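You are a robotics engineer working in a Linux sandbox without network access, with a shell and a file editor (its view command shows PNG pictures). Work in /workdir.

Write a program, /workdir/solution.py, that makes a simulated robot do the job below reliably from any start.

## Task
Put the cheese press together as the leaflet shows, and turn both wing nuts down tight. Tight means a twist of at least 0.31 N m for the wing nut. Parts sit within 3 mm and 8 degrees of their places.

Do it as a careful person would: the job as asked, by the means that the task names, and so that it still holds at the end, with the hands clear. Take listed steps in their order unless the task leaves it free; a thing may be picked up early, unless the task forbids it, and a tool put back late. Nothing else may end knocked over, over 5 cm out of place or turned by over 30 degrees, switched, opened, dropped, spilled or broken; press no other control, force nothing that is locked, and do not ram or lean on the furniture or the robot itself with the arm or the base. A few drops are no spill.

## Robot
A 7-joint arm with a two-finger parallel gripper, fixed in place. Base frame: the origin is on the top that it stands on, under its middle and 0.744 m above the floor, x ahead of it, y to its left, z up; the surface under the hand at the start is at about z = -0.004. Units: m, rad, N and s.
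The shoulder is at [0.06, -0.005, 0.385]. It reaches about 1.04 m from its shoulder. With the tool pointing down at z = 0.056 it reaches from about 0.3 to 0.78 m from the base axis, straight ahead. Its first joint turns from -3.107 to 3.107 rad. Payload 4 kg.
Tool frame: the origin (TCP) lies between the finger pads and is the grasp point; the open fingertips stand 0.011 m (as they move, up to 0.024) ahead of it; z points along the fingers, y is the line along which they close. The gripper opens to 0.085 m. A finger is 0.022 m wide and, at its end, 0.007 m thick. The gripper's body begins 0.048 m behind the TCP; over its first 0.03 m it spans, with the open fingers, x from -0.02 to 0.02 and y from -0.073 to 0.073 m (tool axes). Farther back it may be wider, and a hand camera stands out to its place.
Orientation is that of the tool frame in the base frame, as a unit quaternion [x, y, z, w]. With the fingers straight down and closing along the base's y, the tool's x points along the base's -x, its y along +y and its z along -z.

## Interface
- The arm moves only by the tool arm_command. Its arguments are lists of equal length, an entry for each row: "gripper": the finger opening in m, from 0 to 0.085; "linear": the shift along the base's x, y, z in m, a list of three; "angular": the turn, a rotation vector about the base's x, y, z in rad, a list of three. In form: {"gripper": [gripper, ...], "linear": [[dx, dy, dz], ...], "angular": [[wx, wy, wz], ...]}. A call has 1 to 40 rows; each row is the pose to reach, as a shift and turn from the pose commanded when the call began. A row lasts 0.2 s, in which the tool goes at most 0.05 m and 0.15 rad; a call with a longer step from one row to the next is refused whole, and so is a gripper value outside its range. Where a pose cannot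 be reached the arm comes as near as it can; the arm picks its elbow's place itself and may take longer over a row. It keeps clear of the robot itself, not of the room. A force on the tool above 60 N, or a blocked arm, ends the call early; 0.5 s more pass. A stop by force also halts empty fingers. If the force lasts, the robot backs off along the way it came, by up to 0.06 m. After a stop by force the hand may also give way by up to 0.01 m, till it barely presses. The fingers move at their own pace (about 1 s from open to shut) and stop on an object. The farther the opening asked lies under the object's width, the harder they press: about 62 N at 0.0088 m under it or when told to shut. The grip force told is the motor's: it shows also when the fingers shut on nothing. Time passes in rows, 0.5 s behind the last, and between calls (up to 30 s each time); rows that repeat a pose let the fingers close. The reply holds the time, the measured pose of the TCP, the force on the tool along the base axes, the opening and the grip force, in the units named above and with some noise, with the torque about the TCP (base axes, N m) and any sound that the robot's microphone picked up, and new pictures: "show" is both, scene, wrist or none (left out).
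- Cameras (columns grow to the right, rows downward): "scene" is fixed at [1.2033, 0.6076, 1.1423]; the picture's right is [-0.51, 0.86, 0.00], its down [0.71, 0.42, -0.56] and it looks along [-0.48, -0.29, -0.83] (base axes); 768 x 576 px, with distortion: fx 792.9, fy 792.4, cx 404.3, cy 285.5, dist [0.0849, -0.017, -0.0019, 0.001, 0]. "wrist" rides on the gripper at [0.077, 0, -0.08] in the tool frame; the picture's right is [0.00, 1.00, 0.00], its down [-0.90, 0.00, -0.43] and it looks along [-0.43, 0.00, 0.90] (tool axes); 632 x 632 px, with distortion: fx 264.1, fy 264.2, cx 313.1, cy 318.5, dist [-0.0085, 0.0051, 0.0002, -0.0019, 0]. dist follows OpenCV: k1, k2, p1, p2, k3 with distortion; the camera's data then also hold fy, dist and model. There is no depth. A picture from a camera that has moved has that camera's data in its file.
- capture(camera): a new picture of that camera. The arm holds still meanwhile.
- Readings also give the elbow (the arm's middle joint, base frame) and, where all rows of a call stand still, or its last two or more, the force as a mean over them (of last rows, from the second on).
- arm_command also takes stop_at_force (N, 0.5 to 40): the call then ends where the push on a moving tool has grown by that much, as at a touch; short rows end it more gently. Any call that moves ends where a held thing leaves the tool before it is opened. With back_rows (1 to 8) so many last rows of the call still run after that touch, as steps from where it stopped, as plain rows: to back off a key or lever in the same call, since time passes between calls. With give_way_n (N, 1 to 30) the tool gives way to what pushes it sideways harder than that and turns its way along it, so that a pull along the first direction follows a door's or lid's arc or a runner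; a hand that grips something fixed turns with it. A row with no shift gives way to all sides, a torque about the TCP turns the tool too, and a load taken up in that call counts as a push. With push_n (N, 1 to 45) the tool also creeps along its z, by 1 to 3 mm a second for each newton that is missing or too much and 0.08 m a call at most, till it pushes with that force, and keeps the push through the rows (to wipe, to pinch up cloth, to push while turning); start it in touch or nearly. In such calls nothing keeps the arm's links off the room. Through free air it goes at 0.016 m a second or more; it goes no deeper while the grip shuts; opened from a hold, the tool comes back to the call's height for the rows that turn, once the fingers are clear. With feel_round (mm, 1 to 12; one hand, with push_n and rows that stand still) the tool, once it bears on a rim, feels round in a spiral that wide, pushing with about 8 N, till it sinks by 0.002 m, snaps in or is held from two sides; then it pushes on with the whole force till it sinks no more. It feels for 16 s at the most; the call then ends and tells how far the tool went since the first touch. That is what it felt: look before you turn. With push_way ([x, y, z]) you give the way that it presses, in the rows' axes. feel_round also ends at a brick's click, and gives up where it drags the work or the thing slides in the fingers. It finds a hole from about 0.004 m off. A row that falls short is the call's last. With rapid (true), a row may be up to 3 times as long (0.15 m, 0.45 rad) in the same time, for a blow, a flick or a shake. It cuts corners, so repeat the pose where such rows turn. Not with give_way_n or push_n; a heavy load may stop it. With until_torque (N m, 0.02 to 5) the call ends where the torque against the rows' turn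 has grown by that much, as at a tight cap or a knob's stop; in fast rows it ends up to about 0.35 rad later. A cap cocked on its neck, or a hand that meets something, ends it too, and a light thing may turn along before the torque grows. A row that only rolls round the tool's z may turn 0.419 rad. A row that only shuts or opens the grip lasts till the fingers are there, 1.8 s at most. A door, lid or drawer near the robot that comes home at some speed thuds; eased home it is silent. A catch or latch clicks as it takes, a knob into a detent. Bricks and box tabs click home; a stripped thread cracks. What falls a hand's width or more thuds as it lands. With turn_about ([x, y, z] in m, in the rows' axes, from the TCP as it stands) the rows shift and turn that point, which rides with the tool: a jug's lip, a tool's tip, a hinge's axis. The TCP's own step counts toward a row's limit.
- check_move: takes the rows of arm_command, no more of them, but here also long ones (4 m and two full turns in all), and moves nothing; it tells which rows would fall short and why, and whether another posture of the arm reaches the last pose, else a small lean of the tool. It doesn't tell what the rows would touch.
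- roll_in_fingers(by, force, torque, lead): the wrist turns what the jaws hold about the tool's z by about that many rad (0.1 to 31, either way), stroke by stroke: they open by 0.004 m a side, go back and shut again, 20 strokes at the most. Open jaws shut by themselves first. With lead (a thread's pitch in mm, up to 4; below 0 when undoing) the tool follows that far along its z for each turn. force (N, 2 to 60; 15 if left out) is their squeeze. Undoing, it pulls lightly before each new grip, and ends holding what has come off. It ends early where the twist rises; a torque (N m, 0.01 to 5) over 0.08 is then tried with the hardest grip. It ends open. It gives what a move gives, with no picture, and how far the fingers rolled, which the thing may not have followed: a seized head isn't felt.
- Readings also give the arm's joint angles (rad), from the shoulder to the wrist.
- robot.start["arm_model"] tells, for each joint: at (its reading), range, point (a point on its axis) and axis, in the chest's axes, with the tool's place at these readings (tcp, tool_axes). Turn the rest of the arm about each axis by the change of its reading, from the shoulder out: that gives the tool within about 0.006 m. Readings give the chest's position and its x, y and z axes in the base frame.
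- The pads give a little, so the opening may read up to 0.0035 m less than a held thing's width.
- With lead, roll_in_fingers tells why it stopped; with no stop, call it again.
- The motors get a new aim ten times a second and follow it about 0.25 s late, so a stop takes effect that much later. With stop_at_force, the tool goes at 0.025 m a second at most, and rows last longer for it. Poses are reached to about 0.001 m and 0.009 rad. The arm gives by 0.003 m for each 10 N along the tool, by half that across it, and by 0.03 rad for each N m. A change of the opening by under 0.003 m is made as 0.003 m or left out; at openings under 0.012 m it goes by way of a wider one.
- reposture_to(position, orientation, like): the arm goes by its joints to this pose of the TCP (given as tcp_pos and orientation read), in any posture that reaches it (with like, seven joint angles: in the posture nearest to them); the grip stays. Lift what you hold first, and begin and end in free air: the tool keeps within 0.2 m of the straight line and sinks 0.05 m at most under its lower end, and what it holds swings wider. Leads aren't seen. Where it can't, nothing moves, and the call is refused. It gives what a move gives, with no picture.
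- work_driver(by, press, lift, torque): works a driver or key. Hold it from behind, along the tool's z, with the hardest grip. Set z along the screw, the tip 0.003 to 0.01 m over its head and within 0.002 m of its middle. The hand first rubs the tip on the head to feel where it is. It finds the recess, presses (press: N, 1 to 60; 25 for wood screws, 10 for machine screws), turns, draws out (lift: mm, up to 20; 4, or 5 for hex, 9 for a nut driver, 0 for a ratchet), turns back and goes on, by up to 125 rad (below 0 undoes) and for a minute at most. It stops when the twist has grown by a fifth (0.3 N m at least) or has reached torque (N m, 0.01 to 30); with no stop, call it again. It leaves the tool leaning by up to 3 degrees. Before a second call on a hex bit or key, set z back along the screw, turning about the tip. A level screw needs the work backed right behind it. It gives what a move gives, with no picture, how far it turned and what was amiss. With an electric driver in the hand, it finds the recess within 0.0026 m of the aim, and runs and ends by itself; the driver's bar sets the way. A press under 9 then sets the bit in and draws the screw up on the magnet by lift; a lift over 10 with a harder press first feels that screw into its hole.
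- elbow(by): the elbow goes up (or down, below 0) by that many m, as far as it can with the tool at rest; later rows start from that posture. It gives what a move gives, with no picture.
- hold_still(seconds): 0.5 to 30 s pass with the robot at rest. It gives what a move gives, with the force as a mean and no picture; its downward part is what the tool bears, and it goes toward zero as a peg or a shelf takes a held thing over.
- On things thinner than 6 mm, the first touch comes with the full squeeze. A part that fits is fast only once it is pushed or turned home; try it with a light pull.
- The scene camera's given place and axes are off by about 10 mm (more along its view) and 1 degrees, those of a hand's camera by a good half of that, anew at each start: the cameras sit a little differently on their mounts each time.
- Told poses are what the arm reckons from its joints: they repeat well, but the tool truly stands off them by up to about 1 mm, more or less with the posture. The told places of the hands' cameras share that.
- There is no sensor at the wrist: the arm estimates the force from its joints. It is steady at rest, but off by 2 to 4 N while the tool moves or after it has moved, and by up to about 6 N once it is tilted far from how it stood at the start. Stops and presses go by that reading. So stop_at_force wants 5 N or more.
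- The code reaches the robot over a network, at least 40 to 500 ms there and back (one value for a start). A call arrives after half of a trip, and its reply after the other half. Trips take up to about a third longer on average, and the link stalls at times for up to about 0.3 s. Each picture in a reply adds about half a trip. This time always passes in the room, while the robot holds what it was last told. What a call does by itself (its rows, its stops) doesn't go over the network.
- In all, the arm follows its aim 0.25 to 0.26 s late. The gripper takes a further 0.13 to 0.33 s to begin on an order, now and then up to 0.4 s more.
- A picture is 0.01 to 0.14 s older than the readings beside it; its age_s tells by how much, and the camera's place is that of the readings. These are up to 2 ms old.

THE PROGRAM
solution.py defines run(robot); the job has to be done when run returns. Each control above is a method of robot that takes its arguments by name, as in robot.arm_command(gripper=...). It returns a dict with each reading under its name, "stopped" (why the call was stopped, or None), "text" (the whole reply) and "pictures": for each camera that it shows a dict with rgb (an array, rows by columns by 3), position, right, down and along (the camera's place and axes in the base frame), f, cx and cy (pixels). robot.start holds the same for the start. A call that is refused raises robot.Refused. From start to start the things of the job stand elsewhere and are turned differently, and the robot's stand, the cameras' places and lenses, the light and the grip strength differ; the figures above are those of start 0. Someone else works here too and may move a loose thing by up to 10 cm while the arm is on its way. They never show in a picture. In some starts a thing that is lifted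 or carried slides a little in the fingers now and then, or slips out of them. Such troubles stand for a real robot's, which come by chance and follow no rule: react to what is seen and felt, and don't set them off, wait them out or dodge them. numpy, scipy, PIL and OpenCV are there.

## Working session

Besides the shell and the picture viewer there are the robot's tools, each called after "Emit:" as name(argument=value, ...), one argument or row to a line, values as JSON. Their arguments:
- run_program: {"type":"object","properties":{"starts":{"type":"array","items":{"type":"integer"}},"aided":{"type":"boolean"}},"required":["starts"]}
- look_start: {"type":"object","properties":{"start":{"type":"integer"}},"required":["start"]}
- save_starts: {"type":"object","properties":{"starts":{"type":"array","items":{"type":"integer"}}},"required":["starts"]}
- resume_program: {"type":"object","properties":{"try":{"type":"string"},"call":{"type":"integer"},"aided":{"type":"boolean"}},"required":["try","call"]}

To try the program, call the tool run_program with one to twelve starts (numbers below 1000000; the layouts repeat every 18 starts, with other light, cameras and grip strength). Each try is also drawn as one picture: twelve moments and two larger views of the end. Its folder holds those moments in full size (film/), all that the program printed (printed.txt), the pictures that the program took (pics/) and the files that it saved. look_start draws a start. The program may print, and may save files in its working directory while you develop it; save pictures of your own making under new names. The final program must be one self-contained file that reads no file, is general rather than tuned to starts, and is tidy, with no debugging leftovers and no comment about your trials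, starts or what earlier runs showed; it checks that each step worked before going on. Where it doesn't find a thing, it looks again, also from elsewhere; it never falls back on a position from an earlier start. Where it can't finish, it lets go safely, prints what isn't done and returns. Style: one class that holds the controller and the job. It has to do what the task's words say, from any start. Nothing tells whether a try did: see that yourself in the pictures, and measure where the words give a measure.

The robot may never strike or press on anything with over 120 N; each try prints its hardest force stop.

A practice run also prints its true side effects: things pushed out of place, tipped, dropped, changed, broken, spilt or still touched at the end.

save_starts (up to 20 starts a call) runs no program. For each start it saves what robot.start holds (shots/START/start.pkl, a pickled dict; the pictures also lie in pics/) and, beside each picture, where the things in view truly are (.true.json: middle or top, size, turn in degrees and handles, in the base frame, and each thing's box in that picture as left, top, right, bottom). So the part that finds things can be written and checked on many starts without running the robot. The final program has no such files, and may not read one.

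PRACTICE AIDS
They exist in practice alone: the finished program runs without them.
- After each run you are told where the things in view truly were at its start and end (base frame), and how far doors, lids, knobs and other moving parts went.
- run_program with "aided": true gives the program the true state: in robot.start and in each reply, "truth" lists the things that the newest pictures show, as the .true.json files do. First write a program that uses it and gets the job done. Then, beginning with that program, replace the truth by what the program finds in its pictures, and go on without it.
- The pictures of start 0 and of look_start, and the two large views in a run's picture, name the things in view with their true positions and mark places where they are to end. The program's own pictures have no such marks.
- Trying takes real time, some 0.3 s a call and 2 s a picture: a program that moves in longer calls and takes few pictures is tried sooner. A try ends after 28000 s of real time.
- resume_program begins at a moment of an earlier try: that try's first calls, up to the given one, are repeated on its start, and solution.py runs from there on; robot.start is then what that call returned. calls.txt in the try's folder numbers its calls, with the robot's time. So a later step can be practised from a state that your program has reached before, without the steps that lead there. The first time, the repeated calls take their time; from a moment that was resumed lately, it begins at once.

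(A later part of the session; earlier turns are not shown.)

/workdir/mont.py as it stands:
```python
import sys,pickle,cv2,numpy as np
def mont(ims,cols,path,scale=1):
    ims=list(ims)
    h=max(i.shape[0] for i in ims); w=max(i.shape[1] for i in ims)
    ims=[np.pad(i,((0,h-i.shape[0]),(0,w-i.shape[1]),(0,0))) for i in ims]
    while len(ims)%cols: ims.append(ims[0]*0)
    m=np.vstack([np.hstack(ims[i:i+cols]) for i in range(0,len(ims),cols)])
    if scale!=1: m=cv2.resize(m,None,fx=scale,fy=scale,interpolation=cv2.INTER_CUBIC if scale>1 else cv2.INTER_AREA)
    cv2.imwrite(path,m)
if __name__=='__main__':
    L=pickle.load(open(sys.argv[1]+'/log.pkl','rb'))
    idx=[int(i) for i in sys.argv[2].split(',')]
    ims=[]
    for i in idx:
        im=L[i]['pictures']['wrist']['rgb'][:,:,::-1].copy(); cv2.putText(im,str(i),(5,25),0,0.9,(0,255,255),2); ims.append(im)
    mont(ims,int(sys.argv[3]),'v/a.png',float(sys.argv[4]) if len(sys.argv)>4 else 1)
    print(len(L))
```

```bash
cd /workdir && cat src/30_vision.py src/45_find.py
```

```text
# ---------------------------------------------------------------------------------------------
# Pictures from the hand camera
# ---------------------------------------------------------------------------------------------

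def fingertip(opening):
    """How far the fingertips stand ahead of the TCP; they swing on a parallelogram."""
    return np.sqrt(0.0568 ** 2 - (opening / 2 - 0.00544) ** 2) - 0.0325


def told_pose(picture):
    axes = np.array([picture['right'], picture['down'], picture['along']], float).T
    return np.array(picture['position'], float), Rotation.from_matrix(axes).as_matrix()


def make_view(picture, tool, opening, mount):
    """An undistorted picture with its camera; tool is the TCP's (position, axes)."""
    matrix = np.array([[picture['f'], 0, picture['cx']],
                       [0, picture.get('fy', picture['f']), picture['cy']], [0, 0, 1.0]])
    rgb = picture['rgb']
    maps = cv2.initUndistortRectifyMap(matrix, np.array(picture.get('dist', [0.0] * 5), float), None,
                                       matrix, rgb.shape[1::-1], cv2.CV_32FC1)
    rgb = cv2.remap(rgb, *maps, cv2.INTER_CUBIC, borderMode=cv2.BORDER_REPLICATE)
    view = Record(rgb=rgb, K=matrix, told=told_pose(picture), tool=tool, opening=opening)
    remount(view, mount)
    return view


def mounted(told, mount):
    """The camera's pose: the told one, corrected by a shift and a turn in its own axes."""
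    return told[0] + told[1] @ mount[:3], told[1] @ rot(mount[3:])


def remount(view, mount):
    view.p, view.R = mounted(view.told, mount)
    view.free = beside_gripper(view)
    view.cache, view.screens = {}, []


def beside_gripper(view):
    """Mask of the pixels that the gripper doesn't cover."""
    p, axes = view.tool
    half, tip = view.opening / 2, fingertip(view.opening)
    pad = [(0.0115, half - 0.0007, tip + 0.0007), (0.0115, half + 0.009, tip + 0.0007),
           (0.0115, half - 0.0007, tip - 0.04), (0.0115, half + 0.016, tip - 0.04)]
    links = [(0.02, half + 0.002, tip - 0.037), (0.02, half + 0.03, tip - 0.037),
             (0.02, 0.076, tip - 0.075), (0.02, 0.004, -0.06), (0.02, 0.076, -0.09)]
    body = [(0.032, 0.04, -0.047), (0.032, -0.04, -0.047), (0.04, 0.04, -0.1), (0.04, -0.04, -0.1)]
    mask = np.zeros(view.rgb.shape[:2], np.uint8)
    mask[3:-3, 3:-3] = 1
    for corners, side in itertools.product((pad, links, body), (1, -1)):
        points = np.vstack([np.array(corners) * [front, side, 1] for front in (1, -1)])
        hull = cv2.convexHull(project(view, p + points @ axes.T).round().astype(np.int32))
        cv2.fillConvexPoly(mask, hull, 0)
    return cv2.erode(mask, np.ones((3, 3), np.uint8))


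def hide(view, points):
    """Takes what the points enclose out of the view's usable pixels."""
    hull = cv2.convexHull(project(view, points).round().astype(np.int32))
    cv2.fillConvexPoly(view.free, hull, 0)
    cv2.polylines(view.free, [hull], True, 0, 7)


def project(view, points):
    c = (points - view.p) @ view.R
    return c[..., :2] / np.maximum(c[..., 2:], 0.005) * view.K.diagonal()[:2] + view.K[:2, 2]


def sample(image, uv):
    """Bilinear samples at a 2-d array of pixel positions."""
    uv = uv.astype(np.float32)
    return cv2.remap(image, uv[..., 0], uv[..., 1], cv2.INTER_LINEAR)


def tones(view, channel):
    """The picture in which edges are sought: its colours, or just how red it is."""
    if channel not in view.cache:
        image = np.sqrt(view.rgb.astype(np.float32) * 255)
        if channel == 'red':
            r, g, _ = cv2.split(cv2.GaussianBlur(view.rgb.astype(np.float32), (0, 0), 0.7))
            image = np.clip((r - g) / (r + g + 10), 0.06, 0.38) * 420
            image = cv2.morphologyEx(image, cv2.MORPH_CLOSE, cv2.getStructuringElement(cv2.MORPH_ELLIPSE, (5, 5)))
        view.cache[channel] = cv2.GaussianBlur(image, (0, 0), 0.7)
    return view.cache[channel]


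def gradient_tensor(image):
    gx, gy = (np.atleast_3d(cv2.Scharr(image, -1, *order, scale=1 / 32)) for order in ((1, 0), (0, 1)))
    return cv2.merge([np.einsum('ijk,ijk->ij', a, b) for a, b in ((gx, gx), (gx, gy), (gy, gy))])


def level_warp(view, image, corner, step, size, z, flags=cv2.INTER_LINEAR):
    """The picture laid on the level plane z: columns run along x, rows along y."""
    plane = np.column_stack([X * step, Y * step, at_height(corner, z) - view.p])
    return cv2.warpPerspective(image, view.K @ view.R.T @ plane, (size, size),
                               flags=flags | cv2.WARP_INVERSE_MAP)


# ---------------------------------------------------------------------------------------------
# Where the hand camera truly sits, from the same marks seen in several pictures
# ---------------------------------------------------------------------------------------------

def landmarks(view):
    """Rays (camera axes) and descriptors of the marks in a picture, found as seen from above."""
    size, step = 800, view.p[2] / view.K[0, 0]
    corner = view.p + flat(view.R[:, 2]) * 0.2 * view.p[2] - step * size / 2
    grey = level_warp(view, cv2.cvtColor(view.rgb, cv2.COLOR_RGB2GRAY), corner, step, size, 0, cv2.INTER_CUBIC)
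    mask = level_warp(view, cv2.erode(view.free, np.ones((15, 15), np.uint8)), corner, step, size, 0)
    sift = cv2.SIFT_create(1500, contrastThreshold=0.015, enable_precise_upscale=True)
    keys, descriptors = sift.detectAndCompute(grey, mask)
    spots = np.array([(*key.pt, 0) for key in keys]).reshape(-1, 3) * step + flat(corner)
    return unit((spots - view.p) @ view.R), descriptors


def matched_rays(views):
    marks = [landmarks(view) for view in views]
    pairs = []
    for (a, (rays_a, marks_a)), (b, (rays_b, marks_b)) in itertools.combinations(zip(views, marks), 2):
        if norm(a.p - b.p) > 0.03 and min(len(rays_a), len(rays_b)) > 10:
            best = [m for m, second in cv2.BFMatcher().knnMatch(marks_a, marks_b, k=2)
                    if m.distance < 0.75 * second.distance]
            if best:
                pairs.append((a, b, rays_a[[m.queryIdx for m in best]], rays_b[[m.trainIdx for m in best]]))
    return pairs


def ray_misses(mount, pairs):
    """By how many pixels the two rays to each mark pass each other."""
    misses = []
    for a, b, rays_a, rays_b in pairs:
        (pa, axes_a), (pb, axes_b) = mounted(a.told, mount), mounted(b.told, mount)
        da, db = rays_a @ axes_a.T, rays_b @ axes_b.T
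        na, nb = np.cross(pb - pa, da), np.cross(pb - pa, db)
        misses.append(a.K[0, 0] * np.sum(na * db, 1) / np.hypot(norm(na), norm(nb)))
    return np.concatenate(misses)


def solve_mount(pairs):
    mount = np.zeros(6)
    for tolerance in (5, 1.5, 0.4):
        mount = least_squares(ray_misses, mount, args=(pairs,), loss='cauchy', f_scale=tolerance,
                              x_scale=0.01).x
    return mount


def triangulated(pairs):
    points = []
    for a, b, rays_a, rays_b in pairs:
        da, db = rays_a @ a.R.T, rays_b @ b.R.T
        across = np.cross(da, db)
        sine = np.maximum(norm(across), 1e-6)
        depth = np.sum(np.cross(b.p - a.p, db) * across, 1) / sine ** 2
        good = (sine > 0.15) & (np.abs(across @ (b.p - a.p)) / sine < 0.002) & (depth > 0.05)
        points.append((a.p + da * depth[:, None])[good])
    return np.vstack(points)


# ---------------------------------------------------------------------------------------------
# Finding a shape in pictures and fitting its pose
# ---------------------------------------------------------------------------------------------

def channel_of(name):
    return 'red' if name == 'spring' else 'colour'


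def visible_edges(part, eye, edges=None):
    """Points and tangents (base frame) of the part's edges that face a camera at eye."""
    edges = KINDS[part.name].edges if edges is None else edges
    size = part.scale * MM
    sight = (eye - part.p) @ part.R / size - edges[:, :3]
    radius = edges[:, 12:]
    span = np.maximum(norm(sight[:, :2])[:, None], 1e-6)
    toward, sine = sight * [1, 1, 0] / span, np.clip(radius / span, -1, 1)
    points = edges[:, :3] + radius * (toward * sine + np.cross(Z, toward) * np.sqrt(1 - sine ** 2))
    facing = np.maximum(np.sum(edges[:, 6:9] * sight, 1), np.sum(edges[:, 9:12] * sight, 1)) > 0
    shown = np.where(radius[:, 0] == 0, facing, np.abs(sine[:, 0]) < 0.7)
    return part.p + points[shown] @ part.R.T * size, edges[shown, 3:6] @ part.R.T


def edge_offsets(view, part, reach, edges=None):
    """For each visible edge sample: its point, its normal in the picture, and the offset and
    strength (0 to 1) of the likeliest picture edge within reach pixels along that normal."""
    channel = channel_of(part.name)
    if (channel, 'tensor') not in view.cache:
        view.cache[channel, 'tensor'] = gradient_tensor(tones(view, channel))
    points, tangents = visible_edges(part, view.p, edges)
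    uv = project(view, points)
    shown = sample(view.free, uv[None])[0] > 0 if len(uv) else np.zeros(0, bool)
    for body in view.screens:
        shown[shown] = distance(body, np.linspace(points[shown], view.p, 60)[1:]).min(0) > 0.001
    if not shown.any():
        return None
    points, uv = points[shown], uv[shown]
    tx, ty = unit(project(view, points + 1e-4 * tangents[shown]) - uv).T[:, :, None]
    normal = np.column_stack([-ty, tx])
    steps = np.arange(-reach - 0.5, reach + 0.75, 0.5)
    xx, xy, yy = np.moveaxis(sample(view.cache[channel, 'tensor'], uv[:, None] + normal[:, None] * steps[:, None]), 2, 0)
    slope = np.sqrt(np.maximum((xx - yy) * (ty * ty - tx * tx) - 4 * xy * tx * ty, 0))
    before, here, after = slope[:, :-2], slope[:, 1:-1], slope[:, 2:]
    strength = here / (here + 5) * (here >= before) * (here > after)
    rows = np.arange(len(uv))
    best = np.argmax(strength * np.exp(-(steps[1:-1] / reach) ** 2), 1)
    curve = np.minimum((before + after - 2 * here)[rows, best], -1e-6)
    offset = steps[1:-1][best] + np.clip(0.25 * (before - after)[rows, best] / curve, -0.25, 0.25)
    return points, normal, offset, strength[rows, best]


def fit(part, views, freedom, reaches=(4, 3, 2, 2, 1.5, 1.5), edges=None):
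    """A copy of the part, moved onto the edges in the pictures.  Each row of freedom is a
    motion that it may make: shift (3), turn about its origin (3) and change of scale (1)."""
    part = Record(**vars(part))
    freedom = np.array(freedom, float).reshape(-1, 7)
    for reach in reaches:
        slopes, misses = [], []
        for view in views:
            found = edge_offsets(view, part, reach, edges)
            if found is None:
                continue
            points, normal, offset, strength = found
            uv, arm = project(view, points), points - part.p
            pull = np.column_stack([np.sum((project(view, points + 1e-5 * axis) - uv) * normal, 1) * 1e5
                                    for axis in (X, Y, Z)])
            weight = strength / np.sqrt(1 + (2.5 * offset / reach) ** 2)
            slopes.append(np.column_stack([pull, np.cross(arm, pull), np.sum(pull * arm, 1)]) * weight[:, None])
            misses.append(offset * weight)
        if not slopes:
            break
        slope = np.vstack(slopes) @ freedom.T
        damping = np.diag(freedom ** 2 @ ([1 / 0.003 ** 2] * 3 + [1 / 0.1 ** 2] * 3 + [1 / 0.02 ** 2]))
        move = np.linalg.solve(slope.T @ slope + damping, slope.T @ np.concatenate(misses)) @ freedom
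        part.p, part.R, part.scale = part.p + move[:3], rot(move[3:6]) @ part.R, part.scale * (1 + move[6])
    part.score = support(part, views, edges)
    return part


def support(part, views, edges=None):
    """How well the pictures bear out the part's edges, from 0 to 1."""
    found = [f for f in (edge_offsets(view, part, 1.5, edges) for view in views) if f is not None]
    if sum(len(f[2]) for f in found) < 12:
        return 0.0
    return float(np.mean(np.concatenate([f[3] * np.exp(-(f[2] / 1.2) ** 2) for f in found])))


SHIFT_X, SHIFT_Y, SHIFT_Z, TURN_X, TURN_Y, TURN_Z, GROW = np.eye(7)
ON_TABLE = [SHIFT_X, SHIFT_Y, TURN_Z]


def make_map(views, centre, half, step):
    return Record(views=views, corner=flat(centre) - [half, half, 0], step=step,
                  size=int(2 * half / step) + 1, levels={})


def edge_level(chart, z, channel):
    """Level edges at height z on which the pictures agree: the double-angle direction, by strength."""
    if (z, channel) not in chart.levels:
        total, seen = 0, 0
        for view in chart.views:
            blur = 0.45 * chart.step * view.K[0, 0] / max(view.p[2] - z, 0.05)
            image = cv2.GaussianBlur(tones(view, channel), (0, 0), blur)
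            where = (chart.corner, chart.step, chart.size, z)
            xx, xy, yy = cv2.split(gradient_tensor(level_warp(view, image, *where)))
            shown = cv2.erode(level_warp(view, view.free, *where, cv2.INTER_NEAREST), np.ones((3, 3), np.uint8))
            cells = np.arange(chart.size, dtype=np.float32) * chart.step
            away = (cells + chart.corner[0] - view.p[0]) ** 2 + ((cells + chart.corner[1] - view.p[1]) ** 2)[:, None]
            weight = (shown / (1 + away / (view.p[2] - z) ** 2) ** 2).astype(np.float32)
            total = total + np.array([yy - xx, -2 * xy]) * (weight / (xx + yy + 30))
            seen = seen + weight
        chart.levels[z, channel] = total / (seen + 0.15)
    return chart.levels[z, channel]


def candidates(chart, model, turns, count):
    """The places and turns (about z) at which the model, kept at its height, fits the chart best."""
    points, tangents = visible_edges(model, model.p + Z * 5 + X * 0.001)
    keep = (np.abs(tangents[:, 2]) < 0.7) & (points[:, 2] - model.p[2] < 0.1)
    every = max(1, keep.sum() // 70)
    points, tangents = points[keep][::every], tangents[keep][::every]
    heights = [round(z / 0.004) * 0.004 for z in points[:, 2]]
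    rim = int(norm(points[:, :2] - model.p[:2]).max() / chart.step) + 2
    levels = {z: np.pad(edge_level(chart, z, channel_of(model.name)), ((0, 0), (rim, rim), (rim, rim)))
              for z in set(heights)}
    n = chart.size
    best, best_turn = np.full((n, n), -np.inf, np.float32), np.zeros((n, n))
    for turn in turns:
        cells = np.round((points - model.p) @ rot(Z * turn).T / chart.step).astype(int) + rim
        angles = 2 * (np.arctan2(tangents[:, 1], tangents[:, 0]) + turn)
        score = np.zeros((n, n), np.float32)
        for (i, j, _), z, angle in zip(cells, heights, angles):
            for layer, share in zip(levels[z], (np.cos(angle), np.sin(angle))):
                cv2.scaleAdd(layer[j:j + n, i:i + n], share, score, score)
        best_turn[score > best] = turn
        np.maximum(best, score, out=best)
    apart = 2 * int(0.008 / chart.step) + 1
    rows, columns = np.nonzero((best == cv2.dilate(best, np.ones((apart, apart), np.uint8))) & (best > 0))
    order = np.argsort(-best[rows, columns])[:count]
    return [make_part(model.name, at_height(chart.corner + np.array([i, j, 0]) * chart.step, model.p[2]),
                      rot(Z * best_turn[j, i]) @ model.R, model.scale)
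            for j, i in zip(rows[order], columns[order])]



# ---------------------------------------------------------------------------------------------
# Finding the things on the table
# ---------------------------------------------------------------------------------------------

def best_views(views, point, count=6):
    """The nearest views that show the point."""
    showing = [view for view in views if sample(view.free, project(view, point)[None, None])[0, 0]]
    return sorted(showing, key=lambda view: norm(view.p - point))[:count]


def refit(part, views):
    """The part, moved level onto its edges in the pictures."""
    freedom = [SHIFT_X, SHIFT_Y] + [TURN_Z] * has_heading(part)
    return fit(part, best_views(views, middle_of(part)), freedom)


def find_stand(views, centre, half):
    """The stand, which also tells the table's height and the size of all parts."""
    chart = make_map(views, centre, half, 0.004)
    guesses = [guess for table, scale in itertools.product((-0.01, 0.005), (0.94, 0.98, 1.02, 1.06))
               for guess in candidates(chart, resting('stand', 0, table, scale), np.arange(0, np.pi, 0.035), 1)]
    freedom = [SHIFT_X, SHIFT_Y, SHIFT_Z, TURN_Z, GROW]
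    return max((fit(guess, views, freedom, (5, 4, 3, 3, 2, 2, 1.5, 1.5, 1.5)) for guess in guesses),
               key=lambda stand: stand.score)


def is_taken(part, bodies):
    """Whether the part would stand in or right above one of the solids."""
    spec, middle = KINDS[part.name], middle_of(part)
    column = np.linspace(at_height(middle, part.p[2] + 0.001), middle - Z * 0.001, 3)
    return any(distance(body, column).min() < min(0.7 * spec.radius * MM, 0.012) for body in bodies)


def sightings(name, chart, floor, scale, bodies):
    """Where parts of that name may lie on a floor, best first."""
    spec, found = KINDS[name], []
    for tilt in spec.rests:
        model = resting(name, tilt, floor, scale)
        step = chart.step / (0.5 * max(spec.length, spec.height) * MM)
        turns = np.arange(0, 2 * np.pi if tilt else np.pi, step) if has_heading(model) else [0]
        guesses = [guess for guess in candidates(chart, model, turns, 40) if not is_taken(guess, bodies)]
        found += [refit(guess, chart.views) for guess in guesses[:6]]
    return sorted(found, key=lambda part: -part.score)
```

```bash
cd /workdir && cat src/40_space.py src/47_grips.py devtail.py devopts.py; cat dev.py
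```

```text
# ---------------------------------------------------------------------------------------------
# Room and reach
# ---------------------------------------------------------------------------------------------

SHOULDER = np.array([0.06, 0.0, 0.385])
UPPER_ARM, FOREARM, HAND = 0.421, 0.314, 0.309
REACH = (0.25, 0.724)           # the wrist's distance from the shoulder
ROLL_RANGE = 2.7                # the hand's roll either way from "camera facing outward"
WRIST_BEND = 1.9


def solid(p, axes, half=(0.0, 0.0), radius=0.0, z=(0.0, 0.0), wall=None):
    """An upright prism in its own axes: a rectangle grown by radius, or just a wall along its rim."""
    return Record(p=p, R=axes, half=np.array(half), radius=radius, z=z, wall=wall)


def solids_of(part):
    spec, k = KINDS[part.name], part.scale * MM

    def post(radius, low, high, x=0.0, wall=None):
        return solid(part.p + part.R[:, 0] * x * k, part.R, radius=radius * k, z=(low * k, high * k), wall=wall)

    def block(length, width, low, high):
        return solid(part.p, part.R, (length * k / 2, width * k / 2), z=(low * k, high * k))

    if part.name == 'stand':
        return [block(PLATE[0], PLATE[1], 0, PLATE[2])] + [post(ROD_RADIUS, 0, ROD_TOP, x) for x in (-ROD_SPAN, ROD_SPAN)]
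    if part.name in ('pan', 'mould'):
        return [post(spec.radius - 1.15, 0, spec.height, wall=1.15 * k)]
    if part.name == 'follower':
        return [post(spec.radius, 0, 8), post(14.2, 0, spec.height)]
    if part.name == 'pusher':
        return [post(spec.radius, 0, 75.3), post(7.7, 0, spec.height)]
    if part.name == 'nut':
        return [post(spec.radius, 0, 12), block(spec.length, 3.4, 5, spec.height)]
    if spec.length:
        return [block(spec.length, 2 * spec.radius, 0, spec.height)]
    return [post(spec.radius, 0, spec.height)]


def distance(body, points, filled=False):
    """Signed distance of points from a solid."""
    local = (points - body.p) @ body.R
    over = np.abs(local[..., :2]) - body.half
    side = norm(np.maximum(over, 0)) + np.minimum(over.max(-1), 0) - body.radius
    if body.wall and not filled:
        side = np.abs(side) - body.wall
    end = np.maximum(body.z[0] - local[..., 2], local[..., 2] - body.z[1])
    return np.hypot(np.maximum(side, 0), np.maximum(end, 0)) + np.minimum(np.maximum(side, end), 0)


def hand_spheres(opening):
    """Spheres (x, y, z, radius; tool axes) that fill the fingers, the gripper, its camera and the wrist."""
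    half, tip = opening / 2, fingertip(opening)
    finger = [(x, half + r, tip - back, r) for back, r in ((0.0035, 0.0035), (0.01, 0.0038), (0.018, 0.0048),
                                                           (0.027, 0.006), (0.037, 0.007))
              for x in (r - 0.011, 0, 0.011 - r)]
    link = np.linspace((half + 0.016, tip - 0.049, 0.009), (0.052 + 0.11 * opening, -0.07, 0.013), 5)
    finger += [(x, *row) for row in link for x in (-0.007, 0.007)]
    body = [(0, y, -0.068, 0.02) for y in (-0.03, 0, 0.03)] + [(0, 0, -0.1, 0.04), (0, 0, -0.125, 0.042)]
    body += [(0, 0, z, 0.046) for z in np.linspace(-0.15, -HAND, 6)]
    body += [(0.05, 0, -0.115, 0.022)] + [(0.08, y, -0.094, 0.023) for y in (-0.01, 0.01)]
    return np.vstack([finger, np.array(finger) * [1, -1, 1, 1], body])


def clearance(p, axes, spheres, bodies, table):
    """For tool poses, the least room between the solids and the spheres (tool axes) or the forearm."""
    p, axes = p.reshape(-1, 3), axes.reshape(-1, 3, 3)
    wrist = wrist_of(p, axes)
    forearm = np.linspace(wrist, elbow_of(wrist), 5, axis=1)
    centres = np.concatenate([p[:, None] + spheres[:, :3] @ axes.transpose(0, 2, 1), forearm], 1)
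    radii = np.concatenate([spheres[:, 3], np.full(5, 0.06)])
    room = (centres[..., 2] - radii - table)[:, radii > 0.008].min(1)
    for body in bodies:
        near = distance(body, p) < HAND + FOREARM
        room[near] = np.minimum(room[near], (distance(body, centres[near]) - radii).min(1))
    return room


def wrist_of(p, axes):
    return p - HAND * axes[..., 2]


def elbow_of(wrist):
    """The elbow's highest place for a place of the wrist."""
    span = np.clip(norm(wrist - SHOULDER), *REACH)[..., None]
    toward = unit(wrist - SHOULDER)
    along = (UPPER_ARM ** 2 - FOREARM ** 2 + span ** 2) / (2 * span)
    return SHOULDER + toward * along + unit(Z - toward * toward[..., 2:]) * np.sqrt(UPPER_ARM ** 2 - along ** 2)


def roll_of(p, axes):
    """About what the last joint reads at this pose."""
    x, z = axes[..., 0], axes[..., 2]
    camera_side = x + z * x[..., 2:] / (1 - z[..., 2:])
    return wrap(bearing(camera_side) - bearing(wrist_of(p, axes) - SHOULDER))


def reachable(p, axes):
    wrist = wrist_of(p, axes)
    span = norm(wrist - SHOULDER)
    bend = np.arccos(np.clip(np.sum(unit(wrist - elbow_of(wrist)) * axes[..., 2], -1), -1, 1))
    return (REACH[0] <= span) & (span <= REACH[1]) & (bend < WRIST_BEND) & (np.abs(roll_of(p, axes)) <= ROLL_RANGE)


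def within_reach(p, axes):
    """The place nearest to p, at the same height, that the tool reaches with these axes."""
    offset = wrist_of(p, axes) - SHOULDER
    low, high = (np.sqrt(max(r ** 2 - offset[2] ** 2, 0.04)) for r in REACH)
    return p + unit(flat(offset)) * (np.clip(norm(offset[:2]), low, high) - norm(offset[:2]))


def line_between(start, end, step=0.04, turn=0.12):
    """Poses from start to end along a straight line, by the shortest turn."""
    shift, vector = end[0] - start[0], rotvec(end[1] @ start[1].T)
    n = max(1, int(np.ceil(max(norm(shift) / step, norm(vector) / turn))))
    return [(start[0] + shift * f, rot(vector * f) @ start[1]) for f in np.arange(1, n + 1) / n]


def swing_between(start, end, roll_now, step=0.035, turn=0.11):
    """Poses from start to end round the robot's base, rolling the way that the last joint allows."""
    a, b = start[0] - flat(SHOULDER), end[0] - flat(SHOULDER)
    sweep = wrap(bearing(b) - bearing(a))
    quaternion = Rotation.from_matrix(end[1] @ start[1].T).as_quat()
    yaw = wrap(2 * np.arctan2(quaternion[2], quaternion[3]))
    yaw += 2 * np.pi * round((roll_of(*end) - roll_now - yaw + sweep) / (2 * np.pi))
    lean = rotvec(end[1] @ start[1].T @ rot(-Z * yaw))
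    length = norm(b - a) + abs(sweep) ** 2 * 0.2
    n = max(1, int(np.ceil(max(length / step, (abs(yaw) + norm(lean)) / turn))))
    poses = []
    for f in np.arange(1, n + 1) / n:
        out = norm(a[:2]) + f * (norm(b[:2]) - norm(a[:2]))
        p = flat(SHOULDER) + heading(bearing(a) + f * sweep) * out + Z * (a[2] + f * (b[2] - a[2]))
        axes = rot(lean * f) @ rot(Z * yaw * f) @ start[1]
        poses.append((within_reach(p, axes), axes))
    return poses


def leaflet_solid(points, table):
    """The standing leaflet and the space behind it, from the marks found on its sloping face."""
    points = points[(points[:, 2] > table + 0.02) & (points[:, 2] < table + 0.32) & (norm(points[:, :2]) < 1.2)]
    if len(points) < 40:
        return None
    random, best = np.random.default_rng(0), np.zeros(len(points), bool)
    for a, b, c in points[random.integers(len(points), size=(600, 3))]:
        normal = unit(np.cross(b - a, c - a))
        on_it = np.abs((points - a) @ normal) < 0.004
        if 0.15 < abs(normal[2]) < 0.85 and on_it.sum() > best.sum():
            best = on_it
    if best.sum() < 30:
        return None
    face = points[best]
    middle = np.median(face, 0)
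    face = face[norm(face - middle) < 0.3]
    normal = np.linalg.svd(face - face.mean(0), full_matrices=False)[2][2]
    normal = normal * np.sign(normal[2])
    along = unit(np.cross(Z, normal))
    axes = np.column_stack([along, np.cross(normal, along), normal])
    left, right = np.percentile((face - middle) @ along, (1, 99))
    low, high = ((z - middle[2]) / axes[2, 1] for z in (table - 0.02, table + 0.275))
    centre = middle + axes @ [(left + right) / 2, (low + high) / 2, np.mean((face - middle) @ normal)]
    return solid(centre, axes, (max((right - left) / 2 + 0.03, 0.22), (high - low) / 2), z=(-0.15, 0.002))



# ---------------------------------------------------------------------------------------------
# Ways to hold a part.  A hold is the tool's pose in the part's axes, with the fingers' openings.
# ---------------------------------------------------------------------------------------------

def grip(width, touch, tips=0.0, out=0.0, play=0.007, squeeze=0.01):
    """In mm at unit scale: the width held, the height of the touch, that of the fingertips (0: down
    to what the part lies on) and, for a pinched wall, its distance from the axis.  In m: the open
    fingers' play on each side and how far under the width they are told to shut."""
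    return Record(width=width, touch=touch, tips=tips, out=out, play=play, squeeze=squeeze)


GRIPS = {
    'pan': grip(2.3, 15, 10.5, out=59.35),
    'mould': grip(2.3, 58, 46, out=46.15),
    'follower': grip(28.4, 41, 30),
    'pusher': grip(43.6, 62, 50),
    'pressure bar': grip(32.3, 10),
    'top bar': grip(24.6, 6),
    'spring': grip(17.4, 25, 16, squeeze=0.006),
    'nut': grip(44, 17, 5, play=0.005),
    'collar': grip(22.6, 5.5),
}
RIGHTING_LEAN = np.radians(40)      # how far the hand can lean to its camera's side near the table


def tool_pose(p, axes, hold):
    """The tool's pose, or poses, for a part at p and axes that is held in this way."""
    return p + axes @ hold.p, axes @ hold.R


def part_pose(p, axes, hold):
    """The held part's position and axes for a pose of the tool."""
    part_axes = axes @ hold.R.T
    return p - part_axes @ hold.p, part_axes


def taken_at(hold, part, p, axes):
    """The same grip, with the tool at p and axes."""
    return Record(**{**vars(hold), 'p': (p - part.p) @ part.R, 'R': part.R.T @ axes})


def make_hold(part, floor, touch, axes):
    """The hold in which the pads, with these tool axes, cover the point of touch as well as may be."""
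    spec, k = GRIPS[part.name], part.scale * MM
    width, low = spec.width * k, not (spec.tips and is_upright(part))
    spare = 0.0005 if not is_upright(part) or abs(axes[2, 1]) > 0.01 else 0.0015
    lowest = floor + spare if low else part.p[2] + spec.tips * k
    height = touch[2] - lowest - (width / 2 + 0.007) * abs(axes[2, 1])
    margin = min(0.011, 0.5 * max(height, 0.002) / max(abs(axes[2, 0]), 1e-6))
    depth = min((height - margin * abs(axes[2, 0])) / -axes[2, 2], 0.014)
    p = touch + axes[:, 2] * (depth - fingertip(width)) + axes[:, 0] * np.sign(axes[2, 0]) * (0.011 - margin)
    hold = Record(width=width, open=width + 2 * spec.play, shut=max(width - spec.squeeze, 0.0),
                  above_floor=spare if low and depth < 0.014 else None)
    return taken_at(hold, part, p, axes)


def either_way(*values):
    return [0] + [sign * value for value in values for sign in (1, -1)]


def righting_tilt(hold):
    """The tilt that is left when a part in this hold is set down as upright as the hand allows."""
    lean = np.arctan2(hold.R[1, 2], -hold.R[2, 2])
    return np.clip(lean, -RIGHTING_LEAN, RIGHTING_LEAN) - lean


def holds(part, floor):
    """All ways to take the part.  A direct one serves to fit it or, if it lies on its side, to stand
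    it up; the others only serve to bring it to a better place."""
    spec, k = GRIPS[part.name], part.scale * MM
    is_bar, is_nut, upright = part.name.endswith('bar'), part.name == 'nut', is_upright(part)
    yaws = np.arange(0, 2 * np.pi, np.pi / 12)
    if has_heading(part):
        yaws = bearing(part.R[:, 0]) + np.array([0, np.pi]) + (0 if is_bar else np.pi / 2)
    leans = either_way(8, 16, 24, 32) if upright else either_way(15, 30, 50, 58, 65)
    skews = either_way(4, 9, 14) if has_heading(part) else [0]
    shifts = either_way(40, 75) if is_bar else {spec.out, -spec.out}
    found = []
    for yaw, lean, skew, shift in itertools.product(yaws, np.radians(leans), np.radians(skews), shifts):
        down = pointing_down(yaw)
        touch = part.p + k * (part.R[:, 2] * spec.touch + down[:, 0 if is_bar else 1] * shift)
        hold = make_hold(part, floor, touch, down @ rot(Y * lean) @ rot(X * skew))
        hold.direct = not (skew or is_bar and shift or is_nut and upright and lean)
        hold.cost = 2 * abs(lean) + 6 * abs(skew) + 0.008 * abs(shift) * is_bar
        if not upright:
            left = abs(righting_tilt(hold))
            hold.direct &= left < (0.55 if is_nut else 0.05)
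            hold.cost = 3 * left if hold.direct else hold.cost
        hold.cost += 0 if hold.direct else 2.5
        found.append(hold)
    return found


# ===== development only =====
import pickle, time, sys, os, traceback, functools
np.set_printoptions(precision=4, suppress=True, linewidth=200)
NAMES={'cheese press stand':'stand','whey pan':'pan','cheese mould':'mould','follower disc':'follower','pusher block':'pusher','pressure bar':'pressure bar','top bar':'top bar','coil spring':'spring','thrust collar':'collar','wing nut':'nut','cheese press leaflet':'leaflet'}
STD=['stopped','text','time','tcp_pos','orientation','contact_force','mean force','torque','width','grip_force','joint angles','elbow',"joints allow a turn about the tool's z of",'chest position','chest axes','truth','pictures','taken']
class Spy:
    def __init__(s, robot):
        s._r=robot; s.start=robot.start; s.Refused=robot.Refused; s.n=0; s.truth=robot.start.get('truth',[]); s.calls=open('dev_calls.txt','w'); s.views=[]; s.t=0
    def __getattr__(s, name):
        f=getattr(s._r, name)
        def g(**k):
            s.n+=1
            try: r=f(**k)
            except s.Refused as e:
                say('REFUSED', name, e); raise
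            if r.get('pictures'): s.truth=r.get('truth',[])
            extra={a:b for a,b in r.items() if a not in STD and not a.startswith('stopped in')}
            opt={a:b for a,b in k.items() if a not in ('gripper','linear','angular')}
            s.t=r.get('time',s.t)
            if 'tcp_pos' in r:
                print(s.n,name,len(k.get('gripper',[])),opt,'t',r['time'],r['tcp_pos'],'F',r.get('mean force',r['contact_force']),'T',r['torque'],'w',r['width'],r['grip_force'],'q',np.round(r['joint angles'],2),(r['stopped'] or '')[:70],extra or '',file=s.calls,flush=True)
            if extra and name=='arm_command' and (list(extra)!=['heard'] or True) and not opt.get('push_n'): say('   !',str(extra)[:250])
            if r['stopped'] and 'as much as was asked' not in r['stopped'] and not opt.get('until_torque'): say('   ! STOP',r['stopped'][:200])
            return r
        return g
SPY=None; STATES={}
def say(*a): print('[%d]'%SPY.n,*a,flush=True)
def desc(p): return '%s %s yaw %.0f tilt %.0f sc %.2f'%(p.name,np.round(middle_of(p)*1000,1),np.degrees(bearing(p.R[:,0])),np.degrees(tilt_of(p.R)),p.score)
def vs_truth(p):
    T=[o for o in SPY.truth if NAMES[o['name']]==p.name]
    if not T: return ''
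    o=min(T,key=lambda o:norm(middle_of(p)-o['centre'])); return '(err %s yaw %d tilt %s)'%(np.round((middle_of(p)-o['centre'])*1000,1),o['yaw'],o['tilt'])
def hook(name, before=None, after=None):
    f=getattr(CheesePress,name)
    @functools.wraps(f)
    def g(self,*a,**k):
        if before: before(self,*a,**k)
        r=f(self,*a,**k)
        if after: after(self,r,*a,**k)
        return r
    setattr(CheesePress,name,g)
def state(s): return {k:v for k,v in vars(s).items() if k not in ('robot','reply','grip_view','stand_views')}
def checkpoint(s,*a,**k):
    STATES[SPY.n]=pickle.dumps(state(s))
def keep(s,v):
    who=[f.name for f in traceback.extract_stack() if f.name not in ('g','keep')][-1]
    cv2.imwrite('v%04d.png'%SPY.n,v.rgb[:,:,::-1]); checkpoint(s)
    SPY.views.append(dict(n=SPY.n,who=who,K=v.K,told=v.told,tool=v.tool,opening=v.opening,mount=s.mount,truth=SPY.truth,held=s.held,hold=s.hold,stand=s.stand,loose=list(s.loose),fitted=list(s.fitted)))
def hold_desc(h,part):
    a=part.R@h.R; return 'direct %s lean %.0f skew %.0f yaw %.0f p %s'%(h.direct,np.degrees(np.arcsin(a[2,0])),np.degrees(np.arcsin(a[2,1])),np.degrees(bearing(a[:,0])),np.round(h.p*1000,1))
hook('look',after=keep)
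hook('get_bearings',after=lambda s,r:say('mount',np.round(s.mount*1000,1),'table %.4f scale %.3f'%(s.table,s.stand.scale),desc(s.stand),'leaflet',len(s.scenery)>2,'scores',[(p.name[:3],round(p.score,2)) for p in s.loose]))
hook('find',after=lambda s,r,*a:say('found',desc(r[0]),vs_truth(r[0])))
hook('survey',before=lambda s:say('SURVEY'),after=lambda s,r:say('   ',[desc(p) for p in s.loose]))
hook('pick_up',before=lambda s,part,hold,v:say('  pick',hold_desc(hold,part)),after=lambda s,r,part,hold,v:say('  held w %.1f (%.1f) hold %s q %s'%(s.width*1000,hold.width*1000,np.round(s.hold.p*1000,1),np.round(s.joints,2))))
hook('set_down',before=lambda s,spot:say('  set down',desc(spot)))
hook('aim',after=lambda s,r,*a:say('  aim',np.round(r[0]*1000,1),'stand',np.round(s.stand.p[:2]*1000,1),'%.2f deg sc %.2f'%(np.degrees(bearing(s.stand.R[:,0])),s.stand.score),'q',np.round(s.joints,2)))
hook('lower',after=lambda s,r,p,*a:say('  lowered: off',np.round((s.p-p)*1000,1)))
hook('find_middle',after=lambda s,r,p,a:say('  middle at z %.1f'%(s.p[2]*1000),np.round((r[0]-p)[:2]*1000,2),np.round(rotvec(r[1]@a.T)[2]*1000)))
hook('is_seated',after=lambda s,r,*a:say('  seated',r,'sc %.2f'%s.last_seen[0].score,np.round((s.last_seen[0].p-s.last_seen[1].p)*1000,1),vs_truth(s.last_seen[1])))
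hook('straddle',after=lambda s,r,nut:say('  straddle',desc(nut.part),vs_truth(nut.part)))
hook('stroke',after=lambda s,r,nut,a,sq,st:(r or sq>0.007) and say('  stroke',r,'depth %.2f'%(nut.depth*1000),'w',s.width,s.reply['grip_force'],'q',np.round(s.joints,2)))
hook('twist',after=lambda s,r:say('  twist %.2f'%r))
hook('tighten_nuts',before=checkpoint)
hook('fit_part',before=lambda s,*a:(say('=====',a,'t',SPY.t),checkpoint(s)))
RESUME=None
exec(open('/workdir/devopts.py').read())
def run(robot):
    global SPY
    SPY=Spy(robot); job=CheesePress(SPY); t=time.time()
    if RESUME:
        vars(job).update(pickle.loads(pickle.load(open('/workdir/runs/%s/states.pkl'%RESUME[0],'rb'))[RESUME[1]])); SPY.n=RESUME[1]
        job.note(robot.start,job.goal)
    try: main(job)
    except KeyboardInterrupt: checkpoint(job); say('halted')
    finally:
        pickle.dump(SPY.views,open('views.pkl','wb')); pickle.dump(STATES,open('states.pkl','wb')); say('end t',SPY.t,'real %.0f'%(time.time()-t))
RESUME=('016_start10',414)
def main(job):
    job.stand.p[:2]=[0.3968,0.0192]; job.stand.R=rot(Z*np.radians(5.55))
    job.rise_to(0.26)
    job.insert('nut',1,job.best_turn(job.seat_of('nut',1),job.hold)[0]); job.fitted.append(('nut',1))
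    job.assemble()
import glob,pickle,time,sys,json
for _f in sorted(glob.glob('/workdir/src/*.py')): exec(compile(open(_f).read(),_f,'exec'))
from mont import mont
np.set_printoptions(precision=4,suppress=True,linewidth=170)
NAMES={'cheese press stand':'stand','whey pan':'pan','cheese mould':'mould','follower disc':'follower','pusher block':'pusher','pressure bar':'pressure bar','top bar':'top bar','coil spring':'spring','thrust collar':'collar','wing nut':'nut','cheese press leaflet':'leaflet'}
def view_of(r,mount):
    return make_view(r['pictures']['wrist'],(np.array(r['tcp_pos']),Rotation.from_quat(r['orientation']).as_matrix()),r['width'],mount)
def calib(vs):
    pairs=matched_rays(vs); m=solve_mount(pairs)
    for v in vs: remount(v,m)
    return m,pairs
def overlay(v,part,half=None,k=None,edges=None):
    P,T=visible_edges(part,v.p,edges); uv=project(v,P); ok=sample(v.free,uv[None])[0]>0
    c=(uv.min(0)+uv.max(0))/2; half=half or int(min(316,np.ptp(uv,axis=0).max()*0.6+6)); k=k or 160/half
    M=np.array([[k,0,k*(half-c[0])],[0,k,k*(half-c[1])]])
    im=cv2.warpAffine(v.rgb[:,:,::-1],M,(int(2*half*k),)*2,flags=cv2.INTER_CUBIC)
    for u,o in zip(uv@M[:,:2].T+M[:,2],ok): cv2.circle(im,tuple(np.round(u*8).astype(int)),9,(0,255,0) if o else (255,0,255),-1,cv2.LINE_AA,3)
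    cv2.putText(im,'%s %.2f'%(part.name,part.score),(4,16),0,0.55,(0,255,255),2)
    return im
def truth_of(L):
    out=[]
    for r in L:
        for o in r.get('truth',[]):
            if not any(o['name']==t['name'] and norm(np.array(o['centre'])-t['centre'])<0.01 for t in out): out.append(o)
    return out
def load_views(d):
    out={}
    for r in pickle.load(open(f'/workdir/runs/{d}/views.pkl','rb')):
        v=Record(rgb=cv2.imread(f'/workdir/runs/{d}/v%04d.png'%r['n'])[:,:,::-1].copy(),K=r['K'],told=r['told'],tool=r['tool'],opening=r['opening'],info=Record(**r))
        out[r['n']]=v
    m=list(out.values())[-1].info.mount
    for v in out.values(): remount(v,m)
    return out
```

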